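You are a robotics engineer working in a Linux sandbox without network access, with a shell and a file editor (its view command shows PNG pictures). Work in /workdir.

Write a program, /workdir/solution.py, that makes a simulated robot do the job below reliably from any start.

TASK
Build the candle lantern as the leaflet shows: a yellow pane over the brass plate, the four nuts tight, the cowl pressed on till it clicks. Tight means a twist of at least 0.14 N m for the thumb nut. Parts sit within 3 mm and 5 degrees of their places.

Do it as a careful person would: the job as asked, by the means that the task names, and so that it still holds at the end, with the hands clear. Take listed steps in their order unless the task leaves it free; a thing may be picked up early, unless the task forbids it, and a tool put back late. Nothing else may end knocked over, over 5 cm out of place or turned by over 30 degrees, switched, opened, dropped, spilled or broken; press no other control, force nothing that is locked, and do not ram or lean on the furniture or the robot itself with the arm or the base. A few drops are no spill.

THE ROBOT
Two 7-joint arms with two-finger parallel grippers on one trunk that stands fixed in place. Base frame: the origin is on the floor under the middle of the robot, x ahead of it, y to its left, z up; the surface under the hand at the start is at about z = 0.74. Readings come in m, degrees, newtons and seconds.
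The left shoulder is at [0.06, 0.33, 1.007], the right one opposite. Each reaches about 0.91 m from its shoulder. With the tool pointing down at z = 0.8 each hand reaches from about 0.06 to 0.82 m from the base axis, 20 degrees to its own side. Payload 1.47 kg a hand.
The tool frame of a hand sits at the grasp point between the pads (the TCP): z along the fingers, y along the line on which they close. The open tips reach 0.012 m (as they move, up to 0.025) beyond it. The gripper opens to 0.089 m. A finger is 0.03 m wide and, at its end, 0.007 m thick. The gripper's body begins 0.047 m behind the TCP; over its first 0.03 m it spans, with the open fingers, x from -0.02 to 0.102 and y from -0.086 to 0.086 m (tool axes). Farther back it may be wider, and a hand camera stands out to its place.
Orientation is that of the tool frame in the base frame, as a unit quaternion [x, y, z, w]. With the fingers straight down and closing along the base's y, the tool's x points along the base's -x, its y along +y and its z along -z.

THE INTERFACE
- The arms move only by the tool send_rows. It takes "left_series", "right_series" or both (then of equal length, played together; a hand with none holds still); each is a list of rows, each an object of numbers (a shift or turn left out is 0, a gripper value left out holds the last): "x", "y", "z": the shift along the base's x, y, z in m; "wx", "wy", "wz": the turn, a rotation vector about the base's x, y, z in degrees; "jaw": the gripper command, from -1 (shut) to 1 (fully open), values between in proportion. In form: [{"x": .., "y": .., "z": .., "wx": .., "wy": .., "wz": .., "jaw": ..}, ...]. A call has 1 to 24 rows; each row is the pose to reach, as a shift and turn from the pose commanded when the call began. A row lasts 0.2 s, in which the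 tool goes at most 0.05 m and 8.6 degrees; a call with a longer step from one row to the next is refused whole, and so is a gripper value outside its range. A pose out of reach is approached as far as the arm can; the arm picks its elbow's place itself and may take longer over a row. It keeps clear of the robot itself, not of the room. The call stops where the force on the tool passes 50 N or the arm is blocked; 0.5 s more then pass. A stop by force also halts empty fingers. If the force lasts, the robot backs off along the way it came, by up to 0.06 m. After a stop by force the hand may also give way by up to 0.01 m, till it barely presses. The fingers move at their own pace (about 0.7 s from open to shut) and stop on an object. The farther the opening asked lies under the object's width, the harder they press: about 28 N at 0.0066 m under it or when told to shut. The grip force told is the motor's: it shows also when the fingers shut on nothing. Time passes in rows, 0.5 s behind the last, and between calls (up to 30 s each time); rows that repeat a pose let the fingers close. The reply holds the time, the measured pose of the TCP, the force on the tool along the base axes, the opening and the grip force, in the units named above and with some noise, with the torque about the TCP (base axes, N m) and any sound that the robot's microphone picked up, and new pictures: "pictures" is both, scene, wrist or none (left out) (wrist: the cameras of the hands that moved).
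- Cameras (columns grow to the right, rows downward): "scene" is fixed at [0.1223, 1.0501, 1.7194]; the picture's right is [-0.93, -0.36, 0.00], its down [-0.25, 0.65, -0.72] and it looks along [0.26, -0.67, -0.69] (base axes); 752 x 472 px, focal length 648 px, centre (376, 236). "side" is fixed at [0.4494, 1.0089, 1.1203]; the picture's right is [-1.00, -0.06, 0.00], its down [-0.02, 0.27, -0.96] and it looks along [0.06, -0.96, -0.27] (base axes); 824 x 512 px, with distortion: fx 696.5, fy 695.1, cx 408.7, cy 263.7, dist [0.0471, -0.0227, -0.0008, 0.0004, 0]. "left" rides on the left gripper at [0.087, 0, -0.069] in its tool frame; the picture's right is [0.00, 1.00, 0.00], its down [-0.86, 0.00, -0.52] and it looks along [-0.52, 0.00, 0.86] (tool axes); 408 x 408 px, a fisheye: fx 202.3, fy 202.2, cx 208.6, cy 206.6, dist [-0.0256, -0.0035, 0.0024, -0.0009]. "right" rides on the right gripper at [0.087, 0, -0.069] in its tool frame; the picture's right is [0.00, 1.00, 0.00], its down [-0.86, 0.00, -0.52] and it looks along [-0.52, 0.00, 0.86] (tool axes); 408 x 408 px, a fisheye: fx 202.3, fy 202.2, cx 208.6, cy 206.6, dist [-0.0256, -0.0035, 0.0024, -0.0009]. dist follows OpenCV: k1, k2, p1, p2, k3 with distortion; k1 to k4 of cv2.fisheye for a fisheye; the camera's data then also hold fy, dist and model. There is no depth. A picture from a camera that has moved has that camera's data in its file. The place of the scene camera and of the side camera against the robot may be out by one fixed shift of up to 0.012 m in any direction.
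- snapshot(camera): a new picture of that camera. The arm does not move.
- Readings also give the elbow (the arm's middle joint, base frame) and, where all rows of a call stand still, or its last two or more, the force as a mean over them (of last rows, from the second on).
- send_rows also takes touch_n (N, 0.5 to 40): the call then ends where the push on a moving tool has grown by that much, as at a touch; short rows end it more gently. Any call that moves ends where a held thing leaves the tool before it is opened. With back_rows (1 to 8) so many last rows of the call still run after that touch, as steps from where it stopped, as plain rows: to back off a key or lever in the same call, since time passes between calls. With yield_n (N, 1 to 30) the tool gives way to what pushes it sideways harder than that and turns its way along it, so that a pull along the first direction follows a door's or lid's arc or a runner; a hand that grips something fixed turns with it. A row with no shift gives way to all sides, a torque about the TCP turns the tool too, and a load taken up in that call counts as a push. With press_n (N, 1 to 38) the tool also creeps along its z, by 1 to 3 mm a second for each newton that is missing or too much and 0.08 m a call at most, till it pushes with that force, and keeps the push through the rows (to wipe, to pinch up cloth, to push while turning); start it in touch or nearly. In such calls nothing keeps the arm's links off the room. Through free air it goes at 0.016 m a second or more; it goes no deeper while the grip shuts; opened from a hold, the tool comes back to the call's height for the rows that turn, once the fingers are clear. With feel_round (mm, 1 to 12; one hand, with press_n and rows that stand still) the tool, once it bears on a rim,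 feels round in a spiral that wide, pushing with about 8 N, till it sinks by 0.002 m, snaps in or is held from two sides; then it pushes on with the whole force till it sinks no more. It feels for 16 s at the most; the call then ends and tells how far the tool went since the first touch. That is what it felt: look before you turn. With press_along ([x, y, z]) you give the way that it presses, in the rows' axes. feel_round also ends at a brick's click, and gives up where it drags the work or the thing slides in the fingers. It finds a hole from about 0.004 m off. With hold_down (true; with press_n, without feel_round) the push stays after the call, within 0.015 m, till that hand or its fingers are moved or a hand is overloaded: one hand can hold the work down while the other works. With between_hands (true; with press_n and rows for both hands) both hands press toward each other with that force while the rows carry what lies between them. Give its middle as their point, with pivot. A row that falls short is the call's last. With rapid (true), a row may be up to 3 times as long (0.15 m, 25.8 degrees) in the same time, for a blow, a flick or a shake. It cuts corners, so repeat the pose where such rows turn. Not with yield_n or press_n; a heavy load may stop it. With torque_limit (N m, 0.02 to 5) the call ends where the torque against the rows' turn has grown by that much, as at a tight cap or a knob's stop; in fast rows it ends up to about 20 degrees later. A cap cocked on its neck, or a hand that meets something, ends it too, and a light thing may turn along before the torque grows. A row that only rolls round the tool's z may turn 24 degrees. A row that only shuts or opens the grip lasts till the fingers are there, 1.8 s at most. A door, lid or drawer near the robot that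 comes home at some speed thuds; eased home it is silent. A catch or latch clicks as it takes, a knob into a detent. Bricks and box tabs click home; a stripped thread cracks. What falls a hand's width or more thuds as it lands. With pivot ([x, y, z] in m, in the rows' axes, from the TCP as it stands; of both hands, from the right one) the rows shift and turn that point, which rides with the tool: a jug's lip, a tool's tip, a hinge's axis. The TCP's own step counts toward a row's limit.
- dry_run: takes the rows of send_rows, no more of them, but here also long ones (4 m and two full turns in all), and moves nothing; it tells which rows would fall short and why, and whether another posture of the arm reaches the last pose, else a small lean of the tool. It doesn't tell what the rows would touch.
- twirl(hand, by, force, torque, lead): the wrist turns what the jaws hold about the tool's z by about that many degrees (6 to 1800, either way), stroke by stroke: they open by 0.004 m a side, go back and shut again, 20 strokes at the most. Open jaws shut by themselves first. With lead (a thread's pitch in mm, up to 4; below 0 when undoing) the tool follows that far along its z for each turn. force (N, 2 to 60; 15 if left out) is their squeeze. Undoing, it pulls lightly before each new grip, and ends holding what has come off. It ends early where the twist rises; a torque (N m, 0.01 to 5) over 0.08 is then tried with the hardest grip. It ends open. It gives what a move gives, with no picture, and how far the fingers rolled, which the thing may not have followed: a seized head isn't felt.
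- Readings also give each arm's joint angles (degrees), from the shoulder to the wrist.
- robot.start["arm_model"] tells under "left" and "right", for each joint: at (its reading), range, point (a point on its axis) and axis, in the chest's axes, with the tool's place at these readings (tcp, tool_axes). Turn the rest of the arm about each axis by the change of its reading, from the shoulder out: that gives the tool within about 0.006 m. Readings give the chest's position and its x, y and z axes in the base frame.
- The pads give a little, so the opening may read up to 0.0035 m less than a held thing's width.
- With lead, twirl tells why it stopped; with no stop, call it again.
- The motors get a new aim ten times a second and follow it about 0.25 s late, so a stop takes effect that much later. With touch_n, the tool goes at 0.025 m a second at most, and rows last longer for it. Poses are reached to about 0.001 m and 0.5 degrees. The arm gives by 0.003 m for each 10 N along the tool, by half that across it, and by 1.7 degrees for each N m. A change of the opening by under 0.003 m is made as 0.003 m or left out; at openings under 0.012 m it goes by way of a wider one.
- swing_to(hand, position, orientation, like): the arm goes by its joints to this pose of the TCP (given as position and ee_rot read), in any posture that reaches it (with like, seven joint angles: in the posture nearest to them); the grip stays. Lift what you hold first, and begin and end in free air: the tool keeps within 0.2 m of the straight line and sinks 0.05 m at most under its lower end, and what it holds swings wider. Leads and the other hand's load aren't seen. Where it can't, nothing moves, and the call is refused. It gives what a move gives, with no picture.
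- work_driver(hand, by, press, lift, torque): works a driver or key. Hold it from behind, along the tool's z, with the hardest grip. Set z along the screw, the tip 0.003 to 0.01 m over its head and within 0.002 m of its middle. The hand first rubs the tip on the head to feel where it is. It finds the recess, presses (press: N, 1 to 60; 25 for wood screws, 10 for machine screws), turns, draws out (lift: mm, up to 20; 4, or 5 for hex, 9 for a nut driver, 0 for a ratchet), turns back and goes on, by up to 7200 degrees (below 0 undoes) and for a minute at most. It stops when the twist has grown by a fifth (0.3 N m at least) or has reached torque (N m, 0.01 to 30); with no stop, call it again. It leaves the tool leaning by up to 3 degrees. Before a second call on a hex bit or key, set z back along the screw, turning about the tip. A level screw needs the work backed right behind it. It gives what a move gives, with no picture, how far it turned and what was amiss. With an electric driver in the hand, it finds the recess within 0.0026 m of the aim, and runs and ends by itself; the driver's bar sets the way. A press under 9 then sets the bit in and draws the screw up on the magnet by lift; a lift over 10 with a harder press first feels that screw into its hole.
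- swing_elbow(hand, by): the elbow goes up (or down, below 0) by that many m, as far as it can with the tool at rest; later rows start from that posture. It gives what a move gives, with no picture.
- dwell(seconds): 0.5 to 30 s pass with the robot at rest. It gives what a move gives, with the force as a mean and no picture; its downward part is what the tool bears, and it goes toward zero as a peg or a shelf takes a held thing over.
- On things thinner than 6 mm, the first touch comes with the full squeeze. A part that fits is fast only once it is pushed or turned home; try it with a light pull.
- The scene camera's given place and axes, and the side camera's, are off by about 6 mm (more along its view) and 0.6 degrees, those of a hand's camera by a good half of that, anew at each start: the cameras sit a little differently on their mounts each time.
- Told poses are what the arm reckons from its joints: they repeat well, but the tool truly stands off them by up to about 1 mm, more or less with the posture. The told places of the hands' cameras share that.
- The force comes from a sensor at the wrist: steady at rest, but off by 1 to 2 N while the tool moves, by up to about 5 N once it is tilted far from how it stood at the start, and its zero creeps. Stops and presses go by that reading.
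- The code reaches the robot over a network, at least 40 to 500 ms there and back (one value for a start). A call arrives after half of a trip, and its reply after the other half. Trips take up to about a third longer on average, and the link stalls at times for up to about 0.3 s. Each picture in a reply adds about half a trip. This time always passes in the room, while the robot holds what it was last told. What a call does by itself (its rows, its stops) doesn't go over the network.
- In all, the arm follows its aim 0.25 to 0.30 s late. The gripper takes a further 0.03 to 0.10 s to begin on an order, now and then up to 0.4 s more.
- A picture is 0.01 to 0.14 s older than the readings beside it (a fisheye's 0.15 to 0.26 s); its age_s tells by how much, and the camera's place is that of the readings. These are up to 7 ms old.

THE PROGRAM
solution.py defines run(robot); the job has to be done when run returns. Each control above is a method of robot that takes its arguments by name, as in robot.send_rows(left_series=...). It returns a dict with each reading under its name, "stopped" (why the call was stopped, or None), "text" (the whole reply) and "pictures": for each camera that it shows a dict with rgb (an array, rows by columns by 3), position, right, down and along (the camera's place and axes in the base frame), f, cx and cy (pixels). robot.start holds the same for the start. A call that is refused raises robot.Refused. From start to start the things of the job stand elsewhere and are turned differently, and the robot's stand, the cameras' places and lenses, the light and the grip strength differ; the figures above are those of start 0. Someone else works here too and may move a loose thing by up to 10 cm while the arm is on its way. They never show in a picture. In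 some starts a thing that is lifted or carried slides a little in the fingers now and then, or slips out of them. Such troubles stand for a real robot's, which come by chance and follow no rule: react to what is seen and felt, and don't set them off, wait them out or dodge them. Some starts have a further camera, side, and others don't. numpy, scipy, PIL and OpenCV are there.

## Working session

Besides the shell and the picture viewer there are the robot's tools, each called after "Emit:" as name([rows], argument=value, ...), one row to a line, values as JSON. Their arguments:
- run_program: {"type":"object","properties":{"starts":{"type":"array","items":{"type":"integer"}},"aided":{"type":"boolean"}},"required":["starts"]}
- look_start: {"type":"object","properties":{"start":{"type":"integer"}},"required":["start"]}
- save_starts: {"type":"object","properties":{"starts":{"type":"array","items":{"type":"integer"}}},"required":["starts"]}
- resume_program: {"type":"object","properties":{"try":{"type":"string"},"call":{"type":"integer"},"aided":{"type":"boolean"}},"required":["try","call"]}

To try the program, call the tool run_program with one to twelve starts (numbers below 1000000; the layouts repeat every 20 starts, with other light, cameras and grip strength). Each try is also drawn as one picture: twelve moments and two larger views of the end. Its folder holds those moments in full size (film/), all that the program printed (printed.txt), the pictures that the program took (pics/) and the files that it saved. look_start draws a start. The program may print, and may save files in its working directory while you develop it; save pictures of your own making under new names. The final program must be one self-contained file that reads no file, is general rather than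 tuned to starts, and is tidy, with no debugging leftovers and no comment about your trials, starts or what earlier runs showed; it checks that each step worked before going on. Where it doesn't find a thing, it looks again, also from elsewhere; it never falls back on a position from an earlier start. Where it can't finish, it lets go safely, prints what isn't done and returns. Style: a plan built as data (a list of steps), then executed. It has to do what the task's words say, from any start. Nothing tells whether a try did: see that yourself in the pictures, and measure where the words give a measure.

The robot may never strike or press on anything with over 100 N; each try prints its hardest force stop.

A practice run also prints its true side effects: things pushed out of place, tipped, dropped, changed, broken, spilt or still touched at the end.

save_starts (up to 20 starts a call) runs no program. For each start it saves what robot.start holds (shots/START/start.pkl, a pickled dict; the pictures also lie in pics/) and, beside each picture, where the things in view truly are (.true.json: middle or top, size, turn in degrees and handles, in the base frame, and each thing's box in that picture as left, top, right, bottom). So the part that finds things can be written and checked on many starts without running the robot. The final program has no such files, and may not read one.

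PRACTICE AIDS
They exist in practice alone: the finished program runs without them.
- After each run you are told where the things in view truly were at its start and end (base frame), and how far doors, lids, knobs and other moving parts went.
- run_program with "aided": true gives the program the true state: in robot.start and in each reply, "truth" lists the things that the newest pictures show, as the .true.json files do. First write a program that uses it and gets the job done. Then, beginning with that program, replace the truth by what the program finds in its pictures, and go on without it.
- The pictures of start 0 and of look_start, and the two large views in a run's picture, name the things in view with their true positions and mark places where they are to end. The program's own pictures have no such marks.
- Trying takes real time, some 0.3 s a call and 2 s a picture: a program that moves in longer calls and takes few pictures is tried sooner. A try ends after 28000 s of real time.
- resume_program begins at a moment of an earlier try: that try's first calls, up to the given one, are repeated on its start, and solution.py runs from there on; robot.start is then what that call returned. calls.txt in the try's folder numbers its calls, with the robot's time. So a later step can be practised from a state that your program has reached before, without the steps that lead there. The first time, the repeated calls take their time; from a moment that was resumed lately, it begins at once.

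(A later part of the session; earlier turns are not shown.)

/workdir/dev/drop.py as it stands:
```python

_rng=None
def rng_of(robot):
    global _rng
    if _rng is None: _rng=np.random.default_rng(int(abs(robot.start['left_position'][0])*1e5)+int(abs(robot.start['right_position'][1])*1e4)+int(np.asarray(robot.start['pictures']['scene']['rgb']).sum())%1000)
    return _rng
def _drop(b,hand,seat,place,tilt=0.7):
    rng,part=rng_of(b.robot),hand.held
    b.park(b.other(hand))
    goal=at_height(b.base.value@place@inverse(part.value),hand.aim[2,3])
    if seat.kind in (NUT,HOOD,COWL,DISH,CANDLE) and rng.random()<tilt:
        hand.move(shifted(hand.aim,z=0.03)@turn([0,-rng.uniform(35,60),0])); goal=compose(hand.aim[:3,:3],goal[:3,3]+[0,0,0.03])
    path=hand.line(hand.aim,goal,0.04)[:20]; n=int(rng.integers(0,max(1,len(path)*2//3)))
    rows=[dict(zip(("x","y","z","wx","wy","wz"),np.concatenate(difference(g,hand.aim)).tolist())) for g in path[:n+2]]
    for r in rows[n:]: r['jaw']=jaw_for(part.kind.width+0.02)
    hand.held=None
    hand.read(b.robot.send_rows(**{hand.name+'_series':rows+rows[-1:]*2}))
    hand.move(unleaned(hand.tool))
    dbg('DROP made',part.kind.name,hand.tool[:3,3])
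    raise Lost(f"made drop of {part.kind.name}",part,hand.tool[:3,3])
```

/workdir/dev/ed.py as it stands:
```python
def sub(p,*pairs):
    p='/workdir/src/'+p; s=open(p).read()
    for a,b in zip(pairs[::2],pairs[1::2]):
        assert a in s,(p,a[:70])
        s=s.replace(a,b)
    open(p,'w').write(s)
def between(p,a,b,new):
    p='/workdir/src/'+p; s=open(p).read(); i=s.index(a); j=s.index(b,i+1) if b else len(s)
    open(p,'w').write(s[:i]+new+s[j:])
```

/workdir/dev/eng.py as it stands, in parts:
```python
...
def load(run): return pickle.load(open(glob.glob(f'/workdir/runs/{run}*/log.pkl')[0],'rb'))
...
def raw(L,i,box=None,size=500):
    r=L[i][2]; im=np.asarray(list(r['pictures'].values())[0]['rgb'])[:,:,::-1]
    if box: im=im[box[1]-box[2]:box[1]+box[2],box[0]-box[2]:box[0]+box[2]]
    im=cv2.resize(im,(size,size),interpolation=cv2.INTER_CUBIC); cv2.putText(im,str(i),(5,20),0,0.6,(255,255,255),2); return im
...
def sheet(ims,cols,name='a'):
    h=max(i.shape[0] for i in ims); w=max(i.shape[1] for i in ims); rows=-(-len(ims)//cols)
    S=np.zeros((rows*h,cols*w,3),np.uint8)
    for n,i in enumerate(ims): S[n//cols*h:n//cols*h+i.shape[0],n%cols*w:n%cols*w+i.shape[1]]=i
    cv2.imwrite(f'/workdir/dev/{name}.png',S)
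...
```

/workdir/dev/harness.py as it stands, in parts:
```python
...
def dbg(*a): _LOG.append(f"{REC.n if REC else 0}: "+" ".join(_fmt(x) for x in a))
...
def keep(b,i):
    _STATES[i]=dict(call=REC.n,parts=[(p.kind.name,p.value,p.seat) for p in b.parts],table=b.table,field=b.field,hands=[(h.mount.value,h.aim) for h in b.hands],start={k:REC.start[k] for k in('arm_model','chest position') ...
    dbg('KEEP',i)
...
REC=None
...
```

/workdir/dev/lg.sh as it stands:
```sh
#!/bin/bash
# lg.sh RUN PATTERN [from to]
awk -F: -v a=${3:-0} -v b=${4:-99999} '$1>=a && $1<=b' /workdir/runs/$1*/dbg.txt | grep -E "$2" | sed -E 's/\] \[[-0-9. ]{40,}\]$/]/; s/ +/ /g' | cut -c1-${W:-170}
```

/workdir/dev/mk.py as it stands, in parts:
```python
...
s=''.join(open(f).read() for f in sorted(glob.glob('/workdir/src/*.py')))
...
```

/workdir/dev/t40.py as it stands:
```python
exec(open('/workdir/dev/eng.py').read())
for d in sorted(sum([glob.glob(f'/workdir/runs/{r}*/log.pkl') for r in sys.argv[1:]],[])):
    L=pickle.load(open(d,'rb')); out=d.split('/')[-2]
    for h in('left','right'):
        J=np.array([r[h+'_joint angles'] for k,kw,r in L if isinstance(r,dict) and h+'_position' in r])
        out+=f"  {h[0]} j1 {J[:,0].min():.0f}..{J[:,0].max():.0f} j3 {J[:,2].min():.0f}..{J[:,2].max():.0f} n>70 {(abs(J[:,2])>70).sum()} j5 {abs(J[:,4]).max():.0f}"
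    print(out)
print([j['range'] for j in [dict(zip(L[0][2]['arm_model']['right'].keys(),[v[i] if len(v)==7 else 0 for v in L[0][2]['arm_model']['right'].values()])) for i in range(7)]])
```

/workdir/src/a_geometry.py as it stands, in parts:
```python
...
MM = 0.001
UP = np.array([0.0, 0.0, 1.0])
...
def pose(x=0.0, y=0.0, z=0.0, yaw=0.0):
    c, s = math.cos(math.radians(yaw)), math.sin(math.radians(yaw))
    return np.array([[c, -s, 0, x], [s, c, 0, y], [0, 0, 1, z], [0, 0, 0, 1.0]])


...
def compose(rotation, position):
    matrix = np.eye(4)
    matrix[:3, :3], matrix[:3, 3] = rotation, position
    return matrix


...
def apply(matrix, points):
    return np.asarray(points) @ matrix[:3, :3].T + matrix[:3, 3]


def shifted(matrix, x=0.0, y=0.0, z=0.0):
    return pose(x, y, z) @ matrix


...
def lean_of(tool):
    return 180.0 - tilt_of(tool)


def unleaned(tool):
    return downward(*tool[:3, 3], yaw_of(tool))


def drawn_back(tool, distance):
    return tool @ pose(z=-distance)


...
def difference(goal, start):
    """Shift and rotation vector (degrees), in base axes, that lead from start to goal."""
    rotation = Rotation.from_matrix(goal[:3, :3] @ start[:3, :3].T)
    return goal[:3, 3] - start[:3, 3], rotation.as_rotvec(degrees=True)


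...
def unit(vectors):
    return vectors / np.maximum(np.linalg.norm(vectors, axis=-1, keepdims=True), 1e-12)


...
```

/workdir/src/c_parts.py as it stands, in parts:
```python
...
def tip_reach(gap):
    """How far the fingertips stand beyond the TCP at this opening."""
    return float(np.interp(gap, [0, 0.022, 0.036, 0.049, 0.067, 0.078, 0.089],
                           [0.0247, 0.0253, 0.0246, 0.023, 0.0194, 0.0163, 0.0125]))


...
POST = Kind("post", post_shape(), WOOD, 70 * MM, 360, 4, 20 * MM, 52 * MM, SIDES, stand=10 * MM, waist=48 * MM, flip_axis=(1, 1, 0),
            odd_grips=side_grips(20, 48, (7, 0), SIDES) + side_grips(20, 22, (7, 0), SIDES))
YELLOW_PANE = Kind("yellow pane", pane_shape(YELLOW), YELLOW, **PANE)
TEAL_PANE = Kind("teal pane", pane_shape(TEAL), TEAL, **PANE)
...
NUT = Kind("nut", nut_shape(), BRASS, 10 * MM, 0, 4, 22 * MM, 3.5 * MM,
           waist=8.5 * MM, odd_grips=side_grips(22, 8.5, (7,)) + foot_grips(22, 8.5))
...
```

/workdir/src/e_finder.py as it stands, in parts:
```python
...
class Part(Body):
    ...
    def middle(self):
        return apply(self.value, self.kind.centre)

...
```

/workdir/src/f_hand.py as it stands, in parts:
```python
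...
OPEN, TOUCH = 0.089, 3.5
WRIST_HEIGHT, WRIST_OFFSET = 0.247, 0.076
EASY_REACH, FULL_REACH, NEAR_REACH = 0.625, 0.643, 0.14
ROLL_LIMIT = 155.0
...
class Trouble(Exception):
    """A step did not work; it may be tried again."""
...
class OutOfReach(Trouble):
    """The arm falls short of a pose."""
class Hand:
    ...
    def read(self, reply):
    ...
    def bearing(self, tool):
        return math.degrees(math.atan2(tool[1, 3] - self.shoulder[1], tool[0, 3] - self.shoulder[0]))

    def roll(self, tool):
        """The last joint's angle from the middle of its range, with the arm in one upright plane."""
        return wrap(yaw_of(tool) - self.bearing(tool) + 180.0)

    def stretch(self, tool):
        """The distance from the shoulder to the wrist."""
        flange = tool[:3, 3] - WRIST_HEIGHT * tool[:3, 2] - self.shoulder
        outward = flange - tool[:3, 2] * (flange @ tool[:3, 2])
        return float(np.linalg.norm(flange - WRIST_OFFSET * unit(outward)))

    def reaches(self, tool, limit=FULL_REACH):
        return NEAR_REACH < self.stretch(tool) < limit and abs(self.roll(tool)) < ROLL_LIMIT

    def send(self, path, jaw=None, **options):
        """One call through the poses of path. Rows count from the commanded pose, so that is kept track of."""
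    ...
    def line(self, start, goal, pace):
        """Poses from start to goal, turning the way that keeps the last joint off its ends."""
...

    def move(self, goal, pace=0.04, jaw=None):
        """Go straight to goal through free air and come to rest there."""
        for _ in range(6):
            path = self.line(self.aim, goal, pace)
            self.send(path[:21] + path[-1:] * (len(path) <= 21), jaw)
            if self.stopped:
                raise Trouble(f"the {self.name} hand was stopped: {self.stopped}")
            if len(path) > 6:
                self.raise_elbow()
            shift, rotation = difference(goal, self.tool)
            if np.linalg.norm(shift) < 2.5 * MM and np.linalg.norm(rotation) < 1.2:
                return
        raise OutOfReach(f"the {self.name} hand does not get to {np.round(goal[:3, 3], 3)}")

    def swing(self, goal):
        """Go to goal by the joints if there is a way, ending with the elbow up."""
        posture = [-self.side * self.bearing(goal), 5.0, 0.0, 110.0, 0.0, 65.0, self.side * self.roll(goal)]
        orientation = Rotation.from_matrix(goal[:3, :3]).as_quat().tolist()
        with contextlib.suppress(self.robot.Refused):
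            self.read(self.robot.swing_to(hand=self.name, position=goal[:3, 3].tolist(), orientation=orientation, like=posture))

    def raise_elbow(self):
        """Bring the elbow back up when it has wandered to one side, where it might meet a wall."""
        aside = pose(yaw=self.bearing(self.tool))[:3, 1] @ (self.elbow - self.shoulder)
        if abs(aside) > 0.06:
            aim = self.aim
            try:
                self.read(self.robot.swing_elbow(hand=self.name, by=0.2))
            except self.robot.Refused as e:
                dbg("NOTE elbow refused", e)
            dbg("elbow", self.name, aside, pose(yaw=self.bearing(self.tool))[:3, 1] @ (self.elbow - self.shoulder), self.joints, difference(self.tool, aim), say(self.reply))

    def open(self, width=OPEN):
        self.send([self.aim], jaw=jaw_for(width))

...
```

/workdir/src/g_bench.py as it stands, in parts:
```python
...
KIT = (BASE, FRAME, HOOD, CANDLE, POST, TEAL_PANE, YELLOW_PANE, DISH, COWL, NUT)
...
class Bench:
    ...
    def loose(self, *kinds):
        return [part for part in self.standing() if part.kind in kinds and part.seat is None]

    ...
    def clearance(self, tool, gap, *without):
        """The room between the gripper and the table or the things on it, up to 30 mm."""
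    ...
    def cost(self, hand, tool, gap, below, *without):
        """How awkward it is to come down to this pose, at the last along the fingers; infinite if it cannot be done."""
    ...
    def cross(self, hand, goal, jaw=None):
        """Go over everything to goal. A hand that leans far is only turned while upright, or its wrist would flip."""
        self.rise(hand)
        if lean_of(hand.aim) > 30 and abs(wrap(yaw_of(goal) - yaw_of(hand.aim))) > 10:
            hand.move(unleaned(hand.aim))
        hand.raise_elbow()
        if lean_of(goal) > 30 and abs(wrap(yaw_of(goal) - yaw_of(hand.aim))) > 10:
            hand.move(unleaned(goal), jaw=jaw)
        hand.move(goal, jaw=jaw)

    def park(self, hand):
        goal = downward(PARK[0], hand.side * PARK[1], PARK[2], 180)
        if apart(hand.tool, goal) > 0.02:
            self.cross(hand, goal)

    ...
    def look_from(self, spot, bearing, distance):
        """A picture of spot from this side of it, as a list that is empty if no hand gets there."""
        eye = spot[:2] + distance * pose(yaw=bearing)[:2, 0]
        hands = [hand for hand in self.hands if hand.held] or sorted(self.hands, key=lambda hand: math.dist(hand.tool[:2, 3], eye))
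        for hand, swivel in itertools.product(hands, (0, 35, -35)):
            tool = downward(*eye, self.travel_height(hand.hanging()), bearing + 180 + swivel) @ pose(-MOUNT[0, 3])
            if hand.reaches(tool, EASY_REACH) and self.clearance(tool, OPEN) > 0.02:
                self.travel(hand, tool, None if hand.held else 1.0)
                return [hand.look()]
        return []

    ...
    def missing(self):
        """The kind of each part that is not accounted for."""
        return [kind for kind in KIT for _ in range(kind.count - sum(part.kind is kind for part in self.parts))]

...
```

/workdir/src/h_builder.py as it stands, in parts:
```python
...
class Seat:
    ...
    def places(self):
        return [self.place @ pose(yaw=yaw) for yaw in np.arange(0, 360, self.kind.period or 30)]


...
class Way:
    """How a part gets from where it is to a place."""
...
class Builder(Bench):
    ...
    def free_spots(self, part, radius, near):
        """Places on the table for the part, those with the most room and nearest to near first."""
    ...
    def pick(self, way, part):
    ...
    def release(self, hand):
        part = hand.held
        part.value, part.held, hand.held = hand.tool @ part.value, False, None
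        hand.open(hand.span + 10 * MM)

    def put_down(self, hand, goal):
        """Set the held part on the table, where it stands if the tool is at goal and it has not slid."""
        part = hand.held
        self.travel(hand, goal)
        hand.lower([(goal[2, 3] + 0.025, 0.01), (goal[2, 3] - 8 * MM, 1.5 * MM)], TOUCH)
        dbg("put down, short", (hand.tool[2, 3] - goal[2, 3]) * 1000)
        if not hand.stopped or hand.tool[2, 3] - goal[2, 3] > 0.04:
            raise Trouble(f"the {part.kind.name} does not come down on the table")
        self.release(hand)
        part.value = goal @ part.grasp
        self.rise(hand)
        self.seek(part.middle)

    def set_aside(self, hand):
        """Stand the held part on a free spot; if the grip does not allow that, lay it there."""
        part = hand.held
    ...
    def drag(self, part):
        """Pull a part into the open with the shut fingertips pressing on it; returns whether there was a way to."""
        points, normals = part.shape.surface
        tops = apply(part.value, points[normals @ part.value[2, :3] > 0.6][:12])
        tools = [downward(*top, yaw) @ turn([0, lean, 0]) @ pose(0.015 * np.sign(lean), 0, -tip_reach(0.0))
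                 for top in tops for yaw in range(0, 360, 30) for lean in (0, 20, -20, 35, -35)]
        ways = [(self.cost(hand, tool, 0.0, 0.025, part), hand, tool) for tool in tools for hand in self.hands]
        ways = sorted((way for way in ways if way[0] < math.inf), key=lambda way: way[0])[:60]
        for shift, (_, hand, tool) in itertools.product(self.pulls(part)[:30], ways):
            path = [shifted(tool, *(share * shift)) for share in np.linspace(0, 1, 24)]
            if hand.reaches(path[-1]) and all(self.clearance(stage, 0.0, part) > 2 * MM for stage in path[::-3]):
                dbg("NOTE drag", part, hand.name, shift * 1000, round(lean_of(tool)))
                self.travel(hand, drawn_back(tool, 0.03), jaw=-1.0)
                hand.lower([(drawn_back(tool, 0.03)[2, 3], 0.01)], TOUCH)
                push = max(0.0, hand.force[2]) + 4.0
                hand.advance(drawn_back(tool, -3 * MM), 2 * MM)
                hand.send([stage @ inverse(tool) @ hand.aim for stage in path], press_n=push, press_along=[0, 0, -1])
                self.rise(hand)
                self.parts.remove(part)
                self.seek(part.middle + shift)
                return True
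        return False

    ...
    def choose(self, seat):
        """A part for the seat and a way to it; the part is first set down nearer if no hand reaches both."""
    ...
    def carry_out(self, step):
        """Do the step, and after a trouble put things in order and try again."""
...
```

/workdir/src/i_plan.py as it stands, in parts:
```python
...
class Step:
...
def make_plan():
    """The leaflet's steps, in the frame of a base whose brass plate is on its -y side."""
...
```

View /workdir/dev/a.png

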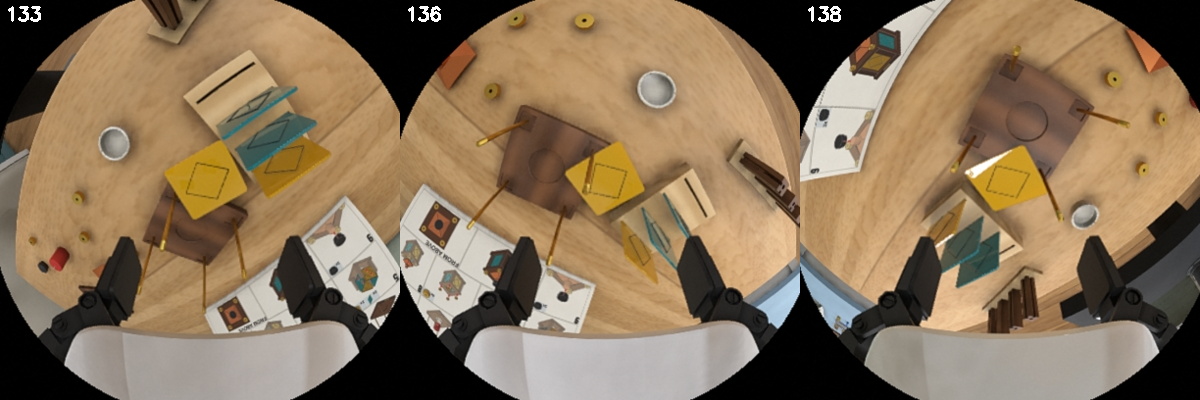

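```bash
cd /workdir && cat > /tmp/e.py <<'E'
exec(open('/workdir/dev/ed.py').read())
sub('f_hand.py',
"EASY_REACH, FULL_REACH, NEAR_REACH = 0.625, 0.643, 0.14","EASY_REACH, FULL_REACH, NEAR_REACH = 0.625, 0.643, 0.17",
"return NEAR_REACH < self.stretch(tool) < limit and abs(self.roll(tool)) < ROLL_LIMIT",
"return tool[0, 3] > NEAR_REACH and self.stretch(tool) < limit and abs(self.roll(tool)) < ROLL_LIMIT")
between('f_hand.py',"    def move(self","    def swing(",'''    def move(self, goal, pace=0.04, jaw=None, aloft=False):
        """Go straight to goal through free air and come to rest there; aloft says that there is room all round."""
        for _ in range(10):
            path = self.line(self.aim, goal, pace)
            self.send(path[:12] + path[-1:] * (len(path) <= 12), jaw)
            if self.stopped:
                raise Trouble(f"the {self.name} hand was stopped: {self.stopped}")
            if len(path) > 4:
                self.mend_posture(aloft)
            shift, rotation = difference(goal, self.tool)
            if np.linalg.norm(shift) < 2.5 * MM and np.linalg.norm(rotation) < 1.2:
                return
        raise OutOfReach(f"the {self.name} hand does not get to {np.round(goal[:3, 3], 3)}")

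''')
between('f_hand.py',"    def raise_elbow","    def open(",'''    def mend_posture(self, aloft):
        """Bring the elbow back up when it has wandered to one side, and the upper arm back when it has rolled round."""
        aside = pose(yaw=self.bearing(self.tool))[:3, 1] @ (self.elbow - self.shoulder)
        if abs(aside) > 0.06 and abs(self.joints[2]) < 75:
            with contextlib.suppress(self.robot.Refused):
                self.read(self.robot.swing_elbow(hand=self.name, by=0.2))
        if aloft and abs(self.joints[2]) > 40 and lean_of(self.aim) < 30:
            before = self.joints
            self.send([shifted(self.aim, z=0.03)] * 2)
            self.swing(self.aim)
            dbg("unwound", self.name, np.round(before), np.round(self.joints), self.tool[:3, 3], self.stopped)

''')
sub('g_bench.py','''        hand.raise_elbow()
''','',"hand.move(unleaned(goal), jaw=jaw)","hand.move(unleaned(goal), jaw=jaw, aloft=True)",
"        hand.move(goal, jaw=jaw)\n","        hand.move(goal, jaw=jaw, aloft=True)\n",
"if hand.reaches(tool, EASY_REACH) and self.clearance(tool, OPEN) > 0.02:","if hand.reaches(tool, EASY_REACH) and math.dist(tool[:2, 3], hand.shoulder[:2]) > 0.2 and self.clearance(tool, OPEN) > 0.02:")
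sub('h_builder.py','''        self.release(hand)
        part.value = goal @ part.grasp
''','''        self.release(hand)
        part.value = goal @ part.grasp
        if hand.span < 4 * MM:      # a pane on its edge is steadied till the fingers are off it
            hand.open(hand.span + 1.5 * MM)
            dbg("NOTE steadied", hand.gap * 1000, hand.force)
            hand.move(drawn_back(hand.aim, 0.05), 0.007)
''',
'''        tops = apply(part.value, points[normals @ part.value[2, :3] > 0.6][:12])
''','''        tops = apply(part.value, 0.7 * points + 0.3 * (part.kind.centre + normals * ((points - part.kind.centre) * normals).sum(1)[:, None]))
        tops = tops[normals @ part.value[2, :3] > 0.6][:16]
''',
'''        ways = [(self.cost(hand, tool, 0.0, 0.025, part), hand, tool) for tool in tools for hand in self.hands]
''','''        ways = [(self.cost(hand, tool, 0.0, 0.025, part) + 100 * math.dist(apply(tool, UP * tip_reach(0.0)), part.middle), hand, tool)
                for tool in tools for hand in self.hands]
''',
"np.linspace(0, 1, 24)]","np.linspace(-0.15, 1, 24).clip(0)]",
"for stage in path[::-3]):","for stage in path[:2:-2]):",
"push = max(0.0, hand.force[2]) + 4.0","push = max(0.0, hand.force[2]) + 5.0",
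'''press_along=[0, 0, -1])
''','''press_along=[0, 0, -1])
                dbg("NOTE dragged", hand.force, (hand.tool[:3, 3] - tool[:3, 3]) * 1000)
''')
E
python /tmp/e.py; cat dev/drop.py > dev/x5.py; cat >> dev/x5.py <<'E'

def run(robot):
    b, plan = Builder(robot), make_plan()
    rng=rng_of(robot)
    for i,step in enumerate(plan[:2]):
        keep(b,i); b.carry_out(step)
    _any=b.any_way; _pulls=b.pulls; force=[]
    b.any_way=lambda part: Way(math.inf) if force and force.pop() else _any(part)
    b.pulls=lambda part: _pulls(part) or [0.05*unit(np.r_[b.free_spots(part,0.03,part.middle)[20][:2,3]-part.middle[:2],0])]
    for i,kind in enumerate([YELLOW_PANE,POST,TEAL_PANE,NUT]):
        seat=next(s.arguments[0] for s in plan[2:] if s.arguments[0].kind is kind)
        done=[]; force[:]=[]
        def act(b):
            if done: return
            way,part=b.choose(seat); b.pick(way,part); done.append(1); force[:]=[1]
            _drop(b,way.hand,seat,seat.places()[way.index],1.0)
        keep(b,100+i)
        try: b.carry_out(Step('x',act))
        except Trouble as e:
            print('FAILED',kind.name,e); return
        print(kind.name,REC.n,'astray',[p.kind.name for p in b.loose(*KIT) if p.astray],'missing',[k.name for k in b.missing()])
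    for hand in b.hands: b.park(hand)
E
sed -i 's/hand.move(shifted(hand.aim,z=0.03)@turn(\[0,-rng.uniform(35,60),0\])); goal=/hand.send(hand.line(hand.aim,shifted(hand.aim,z=0.03)@turn([0,-rng.uniform(35,60),0]),0.04)); goal=/' dev/drop.py dev/x[345].py
python dev/mk.py x5; cat > dev/nt.sh <<'E'
#!/bin/bash
# nt.sh RUN [pattern]: compact notes of each try
for d in /workdir/runs/$1*/; do echo "== $(basename $d)"; grep -E "${2:-NOTE|TROUBLE|DROP|gone|put down|heard th}" $d/dbg.txt | sed -E 's/yaw [-0-9.]+ n \[[^]]*\] //; s/([0-9]{2,})\.[0-9]*/\1/g; s/(\.[0-9]{2})[0-9]+/\1/g; s/NOTE //; s/TROUBLE OutOfReach the/OOR/; s/hand does not get to//; s/yellow pane/Y/; s/teal pane/T/; s/ +/ /g; s/\[ /[/g; s/ \]/]/g; s/sup //; s/[][]//g; s/heard //' | cut -c1-${W:-110} | tr '\n' '|'; echo; done
E
chmod +x dev/nt.sh
```

```text
(no output)
```

Emit:
run_program(starts=[70,73,75,77])

```text
start 70: the program ran to its end; ended at 530 s after 216 calls; force stops 0; side effects: none; picture: runs/022_start70/film.png
truly, at the start (base frame, m): lantern base middle [0.66, 0.191, 0.802], turned -163.0 degrees; candle dish middle [0.474, 0.222, 0.748], turned -92.0 degrees; stub candle middle [0.499, -0.085, 0.762], turned -5.0 degrees; grooved post middle [0.38, 0.53, 0.795], turned -74.0 degrees; yellow pane middle [0.524, 0.37, 0.791], turned -96.0 degrees; grooved post middle [0.394, 0.482, 0.795], turned 106.0 degrees; teal pane middle [0.559, 0.366, 0.791], turned -96.0 degrees; grooved post middle [0.408, 0.434, 0.795], turned 16.0 degrees; yellow pane middle [0.628, 0.358, 0.791], turned -96.0 degrees; grooved post middle [0.422, 0.386, 0.795], turned -74.0 degrees; teal pane middle [0.594, 0.362, 0.791], turned -96.0 degrees; top frame middle [0.655, -0.183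, 0.745], turned 145.0 degrees; copper hood middle [0.611, -0.039, 0.765], turned -11.0 degrees; thumb nut middle [0.515, 0.023, 0.747], turned 72.0 degrees; thumb nut middle [0.469, 0.099, 0.747], turned -46.0 degrees; thumb nut middle [0.609, 0.067, 0.747], turned -35.0 degrees
truly, at the end (base frame, m): lantern base middle [0.639, 0.193, 0.802], turned -162.0 degrees; candle dish middle [0.474, 0.222, 0.748], turned -92.0 degrees; stub candle middle [0.499, -0.085, 0.762], turned -5.0 degrees; grooved post middle [0.494, 0.42, 0.785], turned -106.0 degrees; yellow pane middle [0.525, 0.37, 0.791], turned -96.0 degrees; grooved post middle [0.394, 0.482, 0.795], turned 106.0 degrees; teal pane middle [0.559, 0.366, 0.791], turned -96.0 degrees; grooved post middle [0.408, 0.434, 0.795], turned 16.0 degrees; yellow pane middle [0.628, 0.359, 0.791], turned -96.0 degrees; grooved post middle [0.422, 0.386, 0.795], turned -74.0 degrees; teal pane middle [0.616, 0.263, 0.754], turned -167.0 degrees; top frame middle [0.655, -0.183, 0.745], turned 145.0 degrees; copper hood middle [0.611, -0.039, 0.765], turned -11.0 degrees; thumb nut middle [0.515, 0.023, 0.747], turned 72.0 degrees; thumb nut middle [0.471, 0.102, 0.747], turned -54.0 degrees; thumb nut middle [0.609, 0.067, 0.747], turned -35.0 degrees
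trouble: made drop of yellow pane
yellow pane 92 astray [] missing []
trouble: made drop of post
post 127 astray [] missing []
trouble: made drop of teal pane
teal pane 182 astray ['teal pane'] missing []
trouble: made drop of nut
nut 214 astray ['teal pane'] missing []
SLID 0 hops 0 calls 216 real 323 cpu 103

start 73: the program ran to its end; ended at 1142 s after 461 calls; force stops 0; side effects: lantern nut is still touched; picture: runs/022_start73/film.png
truly, at the start (base frame, m): lantern base middle [0.487, 0.073, 0.802], turned -126.0 degrees; candle dish middle [0.325, 0.147, 0.748], turned 14.0 degrees; stub candle middle [0.33, -0.228, 0.762], turned 6.0 degrees; grooved post middle [0.347, 0.45, 0.795], turned -57.0 degrees; yellow pane middle [0.506, 0.259, 0.791], turned -78.0 degrees; grooved post middle [0.374, 0.408, 0.795], turned 123.0 degrees; teal pane middle [0.54, 0.266, 0.791], turned -78.0 degrees; grooved post middle [0.402, 0.366, 0.795], turned 33.0 degrees; yellow pane middle [0.608, 0.28, 0.791], turned -78.0 degrees; grooved post middle [0.429, 0.324, 0.795], turned -57.0 degrees; teal pane middle [0.574, 0.273, 0.791], turned -78.0 degrees; top frame middle [0.395, -0.348, 0.745], turned 83.0 degrees; copper hood middle [0.628, -0.248, 0.765], turned -151.0 degrees; thumb nut middle [0.305, -0.118, 0.747], turned 15.0 degrees; thumb nut middle [0.429, -0.15, 0.747], turned 112.0 degrees; thumb nut middle [0.25, 0.114, 0.747], turned -98.0 degrees
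truly, at the end (base frame, m): 
trouble: made drop of yellow pane
yellow pane 228 astray [] missing []
trouble: made drop of post
post 261 astray [] missing []
trouble: made drop of teal pane
trouble: the fingers met something on the way to the teal pane
teal pane 403 astray [] missing []
trouble: made drop of nut
nut 459 astray [] missing ['nut']
SLID 0 hops 0 calls 461 real 668 cpu 219

start 75: the program ran to its end; ended at 1480 s after 626 calls; force stops 0; side effects: none; picture: runs/022_start75/film.png
truly, at the start (base frame, m): lantern base middle [0.523, 0.221, 0.802], turned -24.0 degrees; candle dish middle [0.289, 0.219, 0.748], turned 163.0 degrees; stub candle middle [0.444, 0.101, 0.762], turned -91.0 degrees; grooved post middle [0.265, 0.473, 0.795], turned -81.0 degrees; yellow pane middle [0.459, 0.411, 0.791], turned -105.0 degrees; grooved post middle [0.273, 0.423, 0.795], turned 99.0 degrees; teal pane middle [0.493, 0.402, 0.791], turned -105.0 degrees; grooved post middle [0.281, 0.374, 0.795], turned 9.0 degrees; yellow pane middle [0.561, 0.384, 0.791], turned -105.0 degrees; grooved post middle [0.289, 0.325, 0.795], turned -81.0 degrees; teal pane middle [0.527, 0.393, 0.791], turned -105.0 degrees; top frame middle [0.43, -0.013, 0.745], turned -172.0 degrees; copper hood middle [0.329, -0.205, 0.765], turned -5.0 degrees; thumb nut middle [0.581, -0.088, 0.747], turned -168.0 degrees; thumb nut middle [0.292, -0.048, 0.747], turned -177.0 degrees; thumb nut middle [0.246, -0.244, 0.747], turned 150.0 degrees
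truly, at the end (base frame, m): lantern base middle [0.514, 0.201, 0.802], turned -32.0 degrees; candle dish middle [0.289, 0.219, 0.748], turned 163.0 degrees; stub candle middle [0.444, 0.101, 0.762], turned -91.0 degrees; grooved post middle [0.448, -0.151, 0.785], turned 120.0 degrees; yellow pane middle [0.28, 0.091, 0.783], turned -120.0 degrees; grooved post middle [0.274, 0.424, 0.795], turned 104.0 degrees; teal pane middle [0.579, 0.279, 0.741], turned 58.0 degrees; grooved post middle [0.281, 0.374, 0.795], turned 9.0 degrees; yellow pane middle [0.555, 0.393, 0.791], turned -112.0 degrees; grooved post middle [0.289, 0.325, 0.795], turned -81.0 degrees; teal pane middle [0.522, 0.406, 0.791], turned -112.0 degrees; top frame middle [0.43, -0.013, 0.745], turned -172.0 degrees; copper hood middle [0.329, -0.205, 0.765], turned -5.0 degrees; thumb nut middle [0.581, -0.088, 0.747], turned -168.0 degrees; thumb nut middle [0.292, -0.048, 0.747], turned -177.0 degrees; thumb nut middle [0.246, -0.244, 0.747], turned 150.0 degrees
trouble: made drop of yellow pane
yellow pane 234 astray [] missing []
trouble: made drop of post
post 377 astray [] missing []
trouble: made drop of teal pane
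teal pane 487 astray ['teal pane'] missing []
trouble: made drop of nut
nut 624 astray ['teal pane'] missing []
SLID 0 hops 0 calls 626 real 832 cpu 286

start 77: the program ran to its end; ended at 197 s after 75 calls; force stops 0; side effects: none; picture: runs/022_start77/film.png
truly, at the start (base frame, m): lantern base middle [0.362, 0.24, 0.802], turned -71.0 degrees; candle dish middle [0.344, 0.106, 0.748], turned 38.0 degrees; stub candle middle [0.403, -0.024, 0.762], turned 94.0 degrees; grooved post middle [0.376, 0.536, 0.795], turned -84.0 degrees; yellow pane middle [0.473, 0.44, 0.791], turned -120.0 degrees; grooved post middle [0.381, 0.486, 0.795], turned 96.0 degrees; teal pane middle [0.503, 0.423, 0.791], turned -120.0 degrees; grooved post middle [0.387, 0.437, 0.795], turned 6.0 degrees; yellow pane middle [0.564, 0.388, 0.791], turned -120.0 degrees; grooved post middle [0.392, 0.387, 0.795], turned -84.0 degrees; teal pane middle [0.533, 0.405, 0.791], turned -120.0 degrees; top frame middle [0.562, 0.008, 0.745], turned 171.0 degrees; copper hood middle [0.568, 0.238, 0.765], turned -83.0 degrees; thumb nut middle [0.348, -0.165, 0.747], turned -96.0 degrees; thumb nut middle [0.381, -0.084, 0.747], turned 161.0 degrees; thumb nut middle [0.454, 0.065, 0.747], turned -70.0 degrees
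truly, at the end (base frame, m): lantern base middle [0.362, 0.24, 0.802], turned -71.0 degrees; candle dish middle [0.344, 0.106, 0.748], turned 38.0 degrees; stub candle middle [0.403, -0.024, 0.762], turned 94.0 degrees; grooved post middle [0.376, 0.536, 0.795], turned -84.0 degrees; yellow pane middle [0.33, 0.329, 0.751], turned -59.0 degrees; grooved post middle [0.381, 0.486, 0.795], turned 96.0 degrees; teal pane middle [0.503, 0.423, 0.791], turned -120.0 degrees; grooved post middle [0.387, 0.437, 0.795], turned 6.0 degrees; yellow pane middle [0.564, 0.388, 0.791], turned -120.0 degrees; grooved post middle [0.392, 0.387, 0.795], turned -84.0 degrees; teal pane middle [0.534, 0.405, 0.791], turned -120.0 degrees; top frame middle [0.562, 0.008, 0.745], turned 171.0 degrees; copper hood middle [0.568, 0.238, 0.765], turned -83.0 degrees; thumb nut middle [0.348, -0.165, 0.747], turned -96.0 degrees; thumb nut middle [0.381, -0.084, 0.747], turned 161.0 degrees; thumb nut middle [0.454, 0.065, 0.747], turned -70.0 degrees
trouble: made drop of yellow pane
"solution.py", line 1216, in advance
    self.send(self.line(self.aim, goal, pace) + [goal], touch_n=TOUCH)
    ~~~~~~~~~^^^^^^^^^^^^^^^^^^^^^^^^^^^^^^^^^^^^^^^^^^^^^^^^^^^^^^^^^
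  File "solution.py", line 1130, in send
    self.read(self.robot.send_rows(**{self.name + "_series": rows}, **options))
              ~~~~~~~~~~~~~~~~~~~~^^^^^^^^^^^^^^^^^^^^^^^^^^^^^^^^^^^^^^^^^^^^
  File "solution.py", line 2212, in g
    try: r=f(**kw)
           ~^^^^^^
           ~~~~~~~~~~~~^^
Refused: the rows must be a list of 1 to 24 entries

SLID 0 hops 0 calls 75 real 125 cpu 36
```

```bash
cd /workdir && dev/nt.sh 022 "NOTE (drag|steadied|retr|over)|TROUBLE [OT]|gone|NOTE hunt.*/[0-9]{3,}\] tilt [0-9]+ [0-9.]+ ([2-9][0-9]|1[0-9]\.[0-9]+ 0.[0-7])" | cut -c1-3300; grep -h unwound runs/022*/dbg.txt | sed -E 's/ +/ /g; s/\. / /g' | head -8; grep -c unwound runs/022*/dbg.txt; python dev/t40.py 022 | head -4
```

```text
== 022_start70
158: hunt T 619 299 742 0.98/804 tilt 72 0.87 41 0.91|158: drag T 619 299 742 0.98/804 left -48 11 0. 0|163: dragged -0.6 -0.2 -0.2 -48 11 -8.13|172: hunt T 607 303 742 0.94/498 tilt 74 0.84 20 0.99|182: hunt T 607 303 742 0.96/824 tilt 73 0.86 43 0.97|214: hunt nut 471 102 739 0.92/288 tilt 0 0.84 22 0.72|
== 022_start73
50: hunt Y 568 191 742 0.97/578 tilt 79 0.87 20 0.94|60: hunt Y 568 191 742 0.97/915 tilt 79 0.87 44 0.99|60: drag Y 568 191 742 0.97/915 left 80 0. 0. 0|65: dragged -4.4 0. 11 80 -0.87 -6.2|84: hunt Y 590 116 741 0.90/808 tilt 90 0.86 38 0.96|84: drag Y 590 116 741 0.90/808 left 14 -14 0. 0|89: dragged -2.8 1.8 6.5 14 -12 0.22|108: hunt Y 604 103 741 0.90/792 tilt 90 0.86 34 0.96|108: drag Y 604 103 741 0.90/792 left -9.33 -49 0. 0|113: dragged 1.2 2. 5.6 -7.75 -48 0.07|132: hunt Y 647 132 741 0.88/749 tilt 90 0.84 38 0.97|132: drag Y 647 132 741 0.88/749 left 0. 40 0. 0|137: dragged -0.9 -2.6 6.9 1.79 37 0.02|156: hunt Y 647 170 741 0.90/795 tilt 90 0.86 38 0.96|156: drag Y 647 170 741 0.90/795 left -8.69 -49 0.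 0|161: dragged 0.5 2.5 7. -6.04 -47 0.2|181: hunt Y 591 56 741 0.83/782 tilt 90 0.79 38 0.97|181: retrieve Y 591 56 741 0.83/782 9.85 left odd 90 0|200: over Y -0.62 0. 0.2 0. False|213: steadied 3.9 0.1 0.3 0.2|261: hunt post 438 234 740 0.97/786 tilt 0 0.91 22 0.86|295: hunt T 675 293 742 0.92/932 tilt 63 0.82 39 0.99|295: drag T 675 293 742 0.92/932 left -0. -80 0. 0|300: dragged 0.3 1.7 5.1 -0.19 -80 -0.51|308: gone T 537 262 748 0.25/290|308: gone Y 501 254 748 0.28/213|318: hunt T 671 228 741 0.94/890 tilt 63 0.84 39 0.99|328: hunt T 533 247 748 0.75/677 tilt 0 0.73 14 0.79|338: retrieve T 671 228 741 0.94/890 11 left 135 18|367: hunt T 673 228 741 0.96/882 tilt 64 0.86 39 0.99|367: retrieve T 673 228 741 0.96/882 13 left 135 19|
== 022_start75
61: hunt Y 482 308 741 0.81/940 tilt 20 0.72 25 0.96|61: drag Y 482 308 741 0.81/940 left -103 -60 0. 0|65: dragged 0.5 -0.2 0. -104 -60 -54|86: hunt Y 455 343 741 0.94/951 tilt 54 0.84 35 0.93|86: retrieve Y 476 277 793 0.94/951 34 left 90 36|112: gone Y 386 225 755 0.15/520|112: hunt Y 384 312 741 0.96/504 tilt 90 0.92 21 0.99|124: hunt Y 384 312 741 0.96/992 tilt 90 0.92 38 0.95|124: retrieve Y 384 226 741 0.96/992 7.04 left odd 90 0|142: over Y 0.22 -0.5 0. 0.4 False|158: steadied 4 -0.4 -0.3 -0.1|173: gone Y 278 90 740 0.10/680|173: hunt Y 287 85 741 0.93/606 tilt 83 0.83 21 0.98|183: hunt Y 287 85 741 0.90/898 tilt 83 0.81 46 0.98|183: retrieve Y 361 43 751 0.90/898 4.09 left odd 90 7|205: over Y 0.10 -0.5 0. 0.4 False|218: steadied 4 -0.9 -0.1 0.1|273: hunt post 232 455 759 0.84/485 tilt 90 0.8 21 0.90|273: drag post 232 455 759 0.84/485 left 96 25 0. 0|277: dragged -1.4 0.2 3. 97 25 -26|304: hunt post 327 442 759 0.76/577 tilt 90 0.73 26 0.91|304: retrieve post 327 442 759 0.76/577 15 left 75 15|330: retrieve post 407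 311 749 0.92/386 4.01 left odd 90 0|349: over post -0.01 -1.1 0.2 0. False|412: hunt T 714 349 741 0.92/810 tilt 90 0.88 36 0.96|412: drag T 714 349 741 0.92/810 left -70 -70 0. 0|416: dragged 1.2 0.3 5.2 -68 -68 -0.2|427: hunt T 593 349 741 0.93/595 tilt 90 0.89 20 0.96|437: hunt T 593 348 741 0.96/817 tilt 90 0.92 43 0.94|437: drag T 593 348 741 0.96/817 left -49 5.93 0. 0|442: dragged 2.7 -0.8 5.5 -46 5.56 -0.38|462: hunt T 616 286 741 0.94/733 tilt 90 0.9 40 0.94|462: drag T 616 286 741 0.94/733 left -45 -20 0. 20|466: dragged 2.3 1.3 6.2 -42 -20 -0.27|487: hunt T 554 346 741 0.96/735 tilt 90 0.91 40 0.93|519: hunt nut 535 122 740 0.85/287 tilt 0 0.77 22 0.74|519: drag T 555 347 741 0.94/368 left -3.25 -49 0. 35|525: dragged 1. 1.8 5.6 -1.87 -47 -0.79|551: gone nut 532 118 739 0.23/71|561: hunt T 621 255 741 0.87/748 tilt 90 0.83 36 0.94|571: hunt nut 527 109 739 0.74/249 tilt 0 0.67 19 0.75|571: drag T 621 255 741 0.87/748 left 14 14 0. 0|576: dragged -1.3 -1.9 6.1 14 12 -0.33|596: hunt T 566 316 741 0.95/811 tilt 90 0.91 43 0.94|596: drag T 566 316 741 0.95/811 left -42 -26 0. 0|600: dragged 2.1 1. 5.1 -40 -25 -0.41|624: hunt T 615 255 741 0.93/769 tilt 90 0.88 40 0.93|
== 022_start77
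72: hunt Y 354 288 741 0.49/533 tilt 90 0.44 35 0.94|72: drag Y 354 288 741 0.49/533 left 49 1.25 0. 20|
33: unwound left [-20 18 44 104 -14 63 5.] [ 19 13 0 101 -0 67 -5.] [0.57 0.16 0.97] None
80: unwound left [ 42 11 -49 116 10 57 77.] [ -1 6 -4 113 1 61 84.] [0.55 0.37 0.95] None
121: unwound left [ 34 -7 -43 131 -6 54 -140.] [ 4 -8 -14 128 -2 59 -143.] [0.48 0.4 0.95] None
218: unwound right [-19 10 46 117 -8 57 -93.] [ 22 5 3 115 -0 61 -99.] [ 0.5 -0.12 0.95] None
283: unwound left [ 61 13 -56 116 13 58 89.] [ 11 6 -2 114 0 61 98.] [0.55 0.26 0.95] None
423: unwound right [ 23 11 43 114 -9 58 -70.] [ 61 6 3 111 -0 63 -76.] [0.28 0.12 0.96] None
153: unwound right [ 10 2 53 116 -2 64 4.] [ 9 -0 53 112 0 68 2.] [0.28 0.09 1 ] None
163: unwound right [ 10 1 57 124 -1 55 -82.] [ 58 -1 8 122 0 59 -84.] [0.24 0.09 0.95] None
runs/022_start70/dbg.txt:3
runs/022_start73/dbg.txt:3
runs/022_start75/dbg.txt:7
runs/022_start77/dbg.txt:0
022_start70  l j1 -75..45 j3 -50..53 n>70 0 j5 33  r j1 -43..24 j3 -10..32 n>70 0 j5 16
022_start73  l j1 -50..64 j3 -59..34 n>70 0 j5 61  r j1 -43..74 j3 -39..47 n>70 0 j5 56
022_start75  l j1 -70..53 j3 -43..52 n>70 0 j5 70  r j1 -49..64 j3 -23..57 n>70 0 j5 58
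022_start77  l j1 -50..47 j3 -70..44 n>70 0 j5 84  r j1 -45..42 j3 -10..29 n>70 0 j5 18
```

```bash
cd /workdir && cat > /tmp/q.py <<'E'
exec(open('/workdir/dev/eng.py').read())
def snaps(L,a,b): return [i for i in range(a,b+1) if L[i][0]=='snapshot']
ims=[]
L=load('022_start77'); ims+=[raw(L,i,(204,150,110),330) for i in snaps(L,60,72)[:4]]
L=load('022_start75'); ims+=[raw(L,i,(204,150,110),330) for i in snaps(L,158,173)[:2]]
for i in range(152,163):
    k,kw,r=L[i]
    if k=='send_rows':
        h='left' if 'left_series' in kw else 'right'; T=compose(Rotation.from_quat(r[h+'_ee_rot']).as_matrix(),r[h+'_position'])
        print(i,h,len(kw[h+'_series']),(T[:3,3]*1000).round(1),T[:2,2]*57.3,r[h+'_contact_force'],r[h+'_wrist_torque'],r[h+'_finger_gap'],r.get('heard',''))
L=load('022_start70'); ims+=[raw(L,i,(204,150,110),330) for i in snaps(L,172,182)[:2]]
for i in range(160,165):
    k,kw,r=L[i]
    if k=='send_rows': print(i,(np.array(r['left_position'])*1000).round(1),r['left_contact_force'],r['t'],r['stopped'])
sheet(ims,4)
E
python /tmp/q.py | cut -c1-200; W=120 bash dev/lg.sh 022_start77 "hunt"; W=120 bash dev/lg.sh 022_start75 "put down"
```

```text
152 right 2 [280.4  89.7 998.2] [-0.1  -0.06] [-0.2, 0.1, -0.5] [-0.01, -0.01, 0.0] 0.0029 
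154 right 2 [279.9  90.6 967.5] [-0.04 -0.16] [-0.3, -0.3, -0.2] [0.06, -0.03, 0.0] 0.0029 
155 right 24 [280.2  90.6 824.2] [0.04 0.16] [-0.6, -0.2, -0.2] [0.04, -0.08, 0.0] 0.0029 
156 right 13 [279.9  90.6 815. ] [0.04 0.16] [-0.7, -0.2, -0.3] [0.04, -0.09, 0.0] 0.0029 
157 right 1 [280.   90.7 815. ] [-0.02  0.26] [-0.8, -0.2, -0.4] [0.05, -0.11, 0.0] 0.013 
158 right 1 [280.   90.7 815. ] [-0.02  0.26] [-0.4, -0.3, -0.1] [0.06, -0.05, 0.0] 0.004 
159 right 9 [280.2  90.1 864.9] [0.04 0.16] [-0.6, 0.0, -0.2] [0.01, -0.08, 0.0] 0.004 thud
160 right 3 [280.4  90.5 917.9] [0.14 0.21] [-0.2, -0.1, -0.4] [0.02, -0.02, 0.0] 0.004 
161 right 12 [240.   90.2 918.5] [-0.05  0.25] [-0.3, 0.2, -0.2] [-0.01, -0.03, 0.0] 0.0889 
162 right 2 [239.8  89.9 948.4] [-0.05  0.25] [-0.6, -0.1, -0.3] [0.03, -0.08, 0.0] 0.0889 
160 [607.5 271.9 918.2] [-0.5, 0.3, -0.3] 375.8 None
161 [608.  272.1 806.2] [-0.5, 0.0, 0.1] 381.3 None
162 [608.  271.9 781. ] [-0.4, 0.4, 0.7] 385.2 stopped in row 16 (left hand): the force on the tool changed by as much as was asked; the commanded pose now lies on the row's line, as far along as the 
163 [559.1 283.3 768.2] [-0.6, -0.2, -0.2] 390.9 None
164 [559.4 282.5 916.7] [0.3, 0.4, 0.0] 393.5 None
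59: NOTE hunt [yellow pane [367.39 350.37 750.01] yaw -157.66 n [-49.24 -29.24] sup 0.92/409] tilt 88 0.82 14 0.8877
72: NOTE hunt [yellow pane [354.12 288.45 741.45] yaw 2.13 n [-26.72 50.69] sup 0.49/533] tilt 90 0.44 35.9 0.9443
101: put down, short 3.913
156: put down, short 0.0641
216: put down, short -0.3779
317: put down, short -0.03651
361: put down, short -0.5158
```

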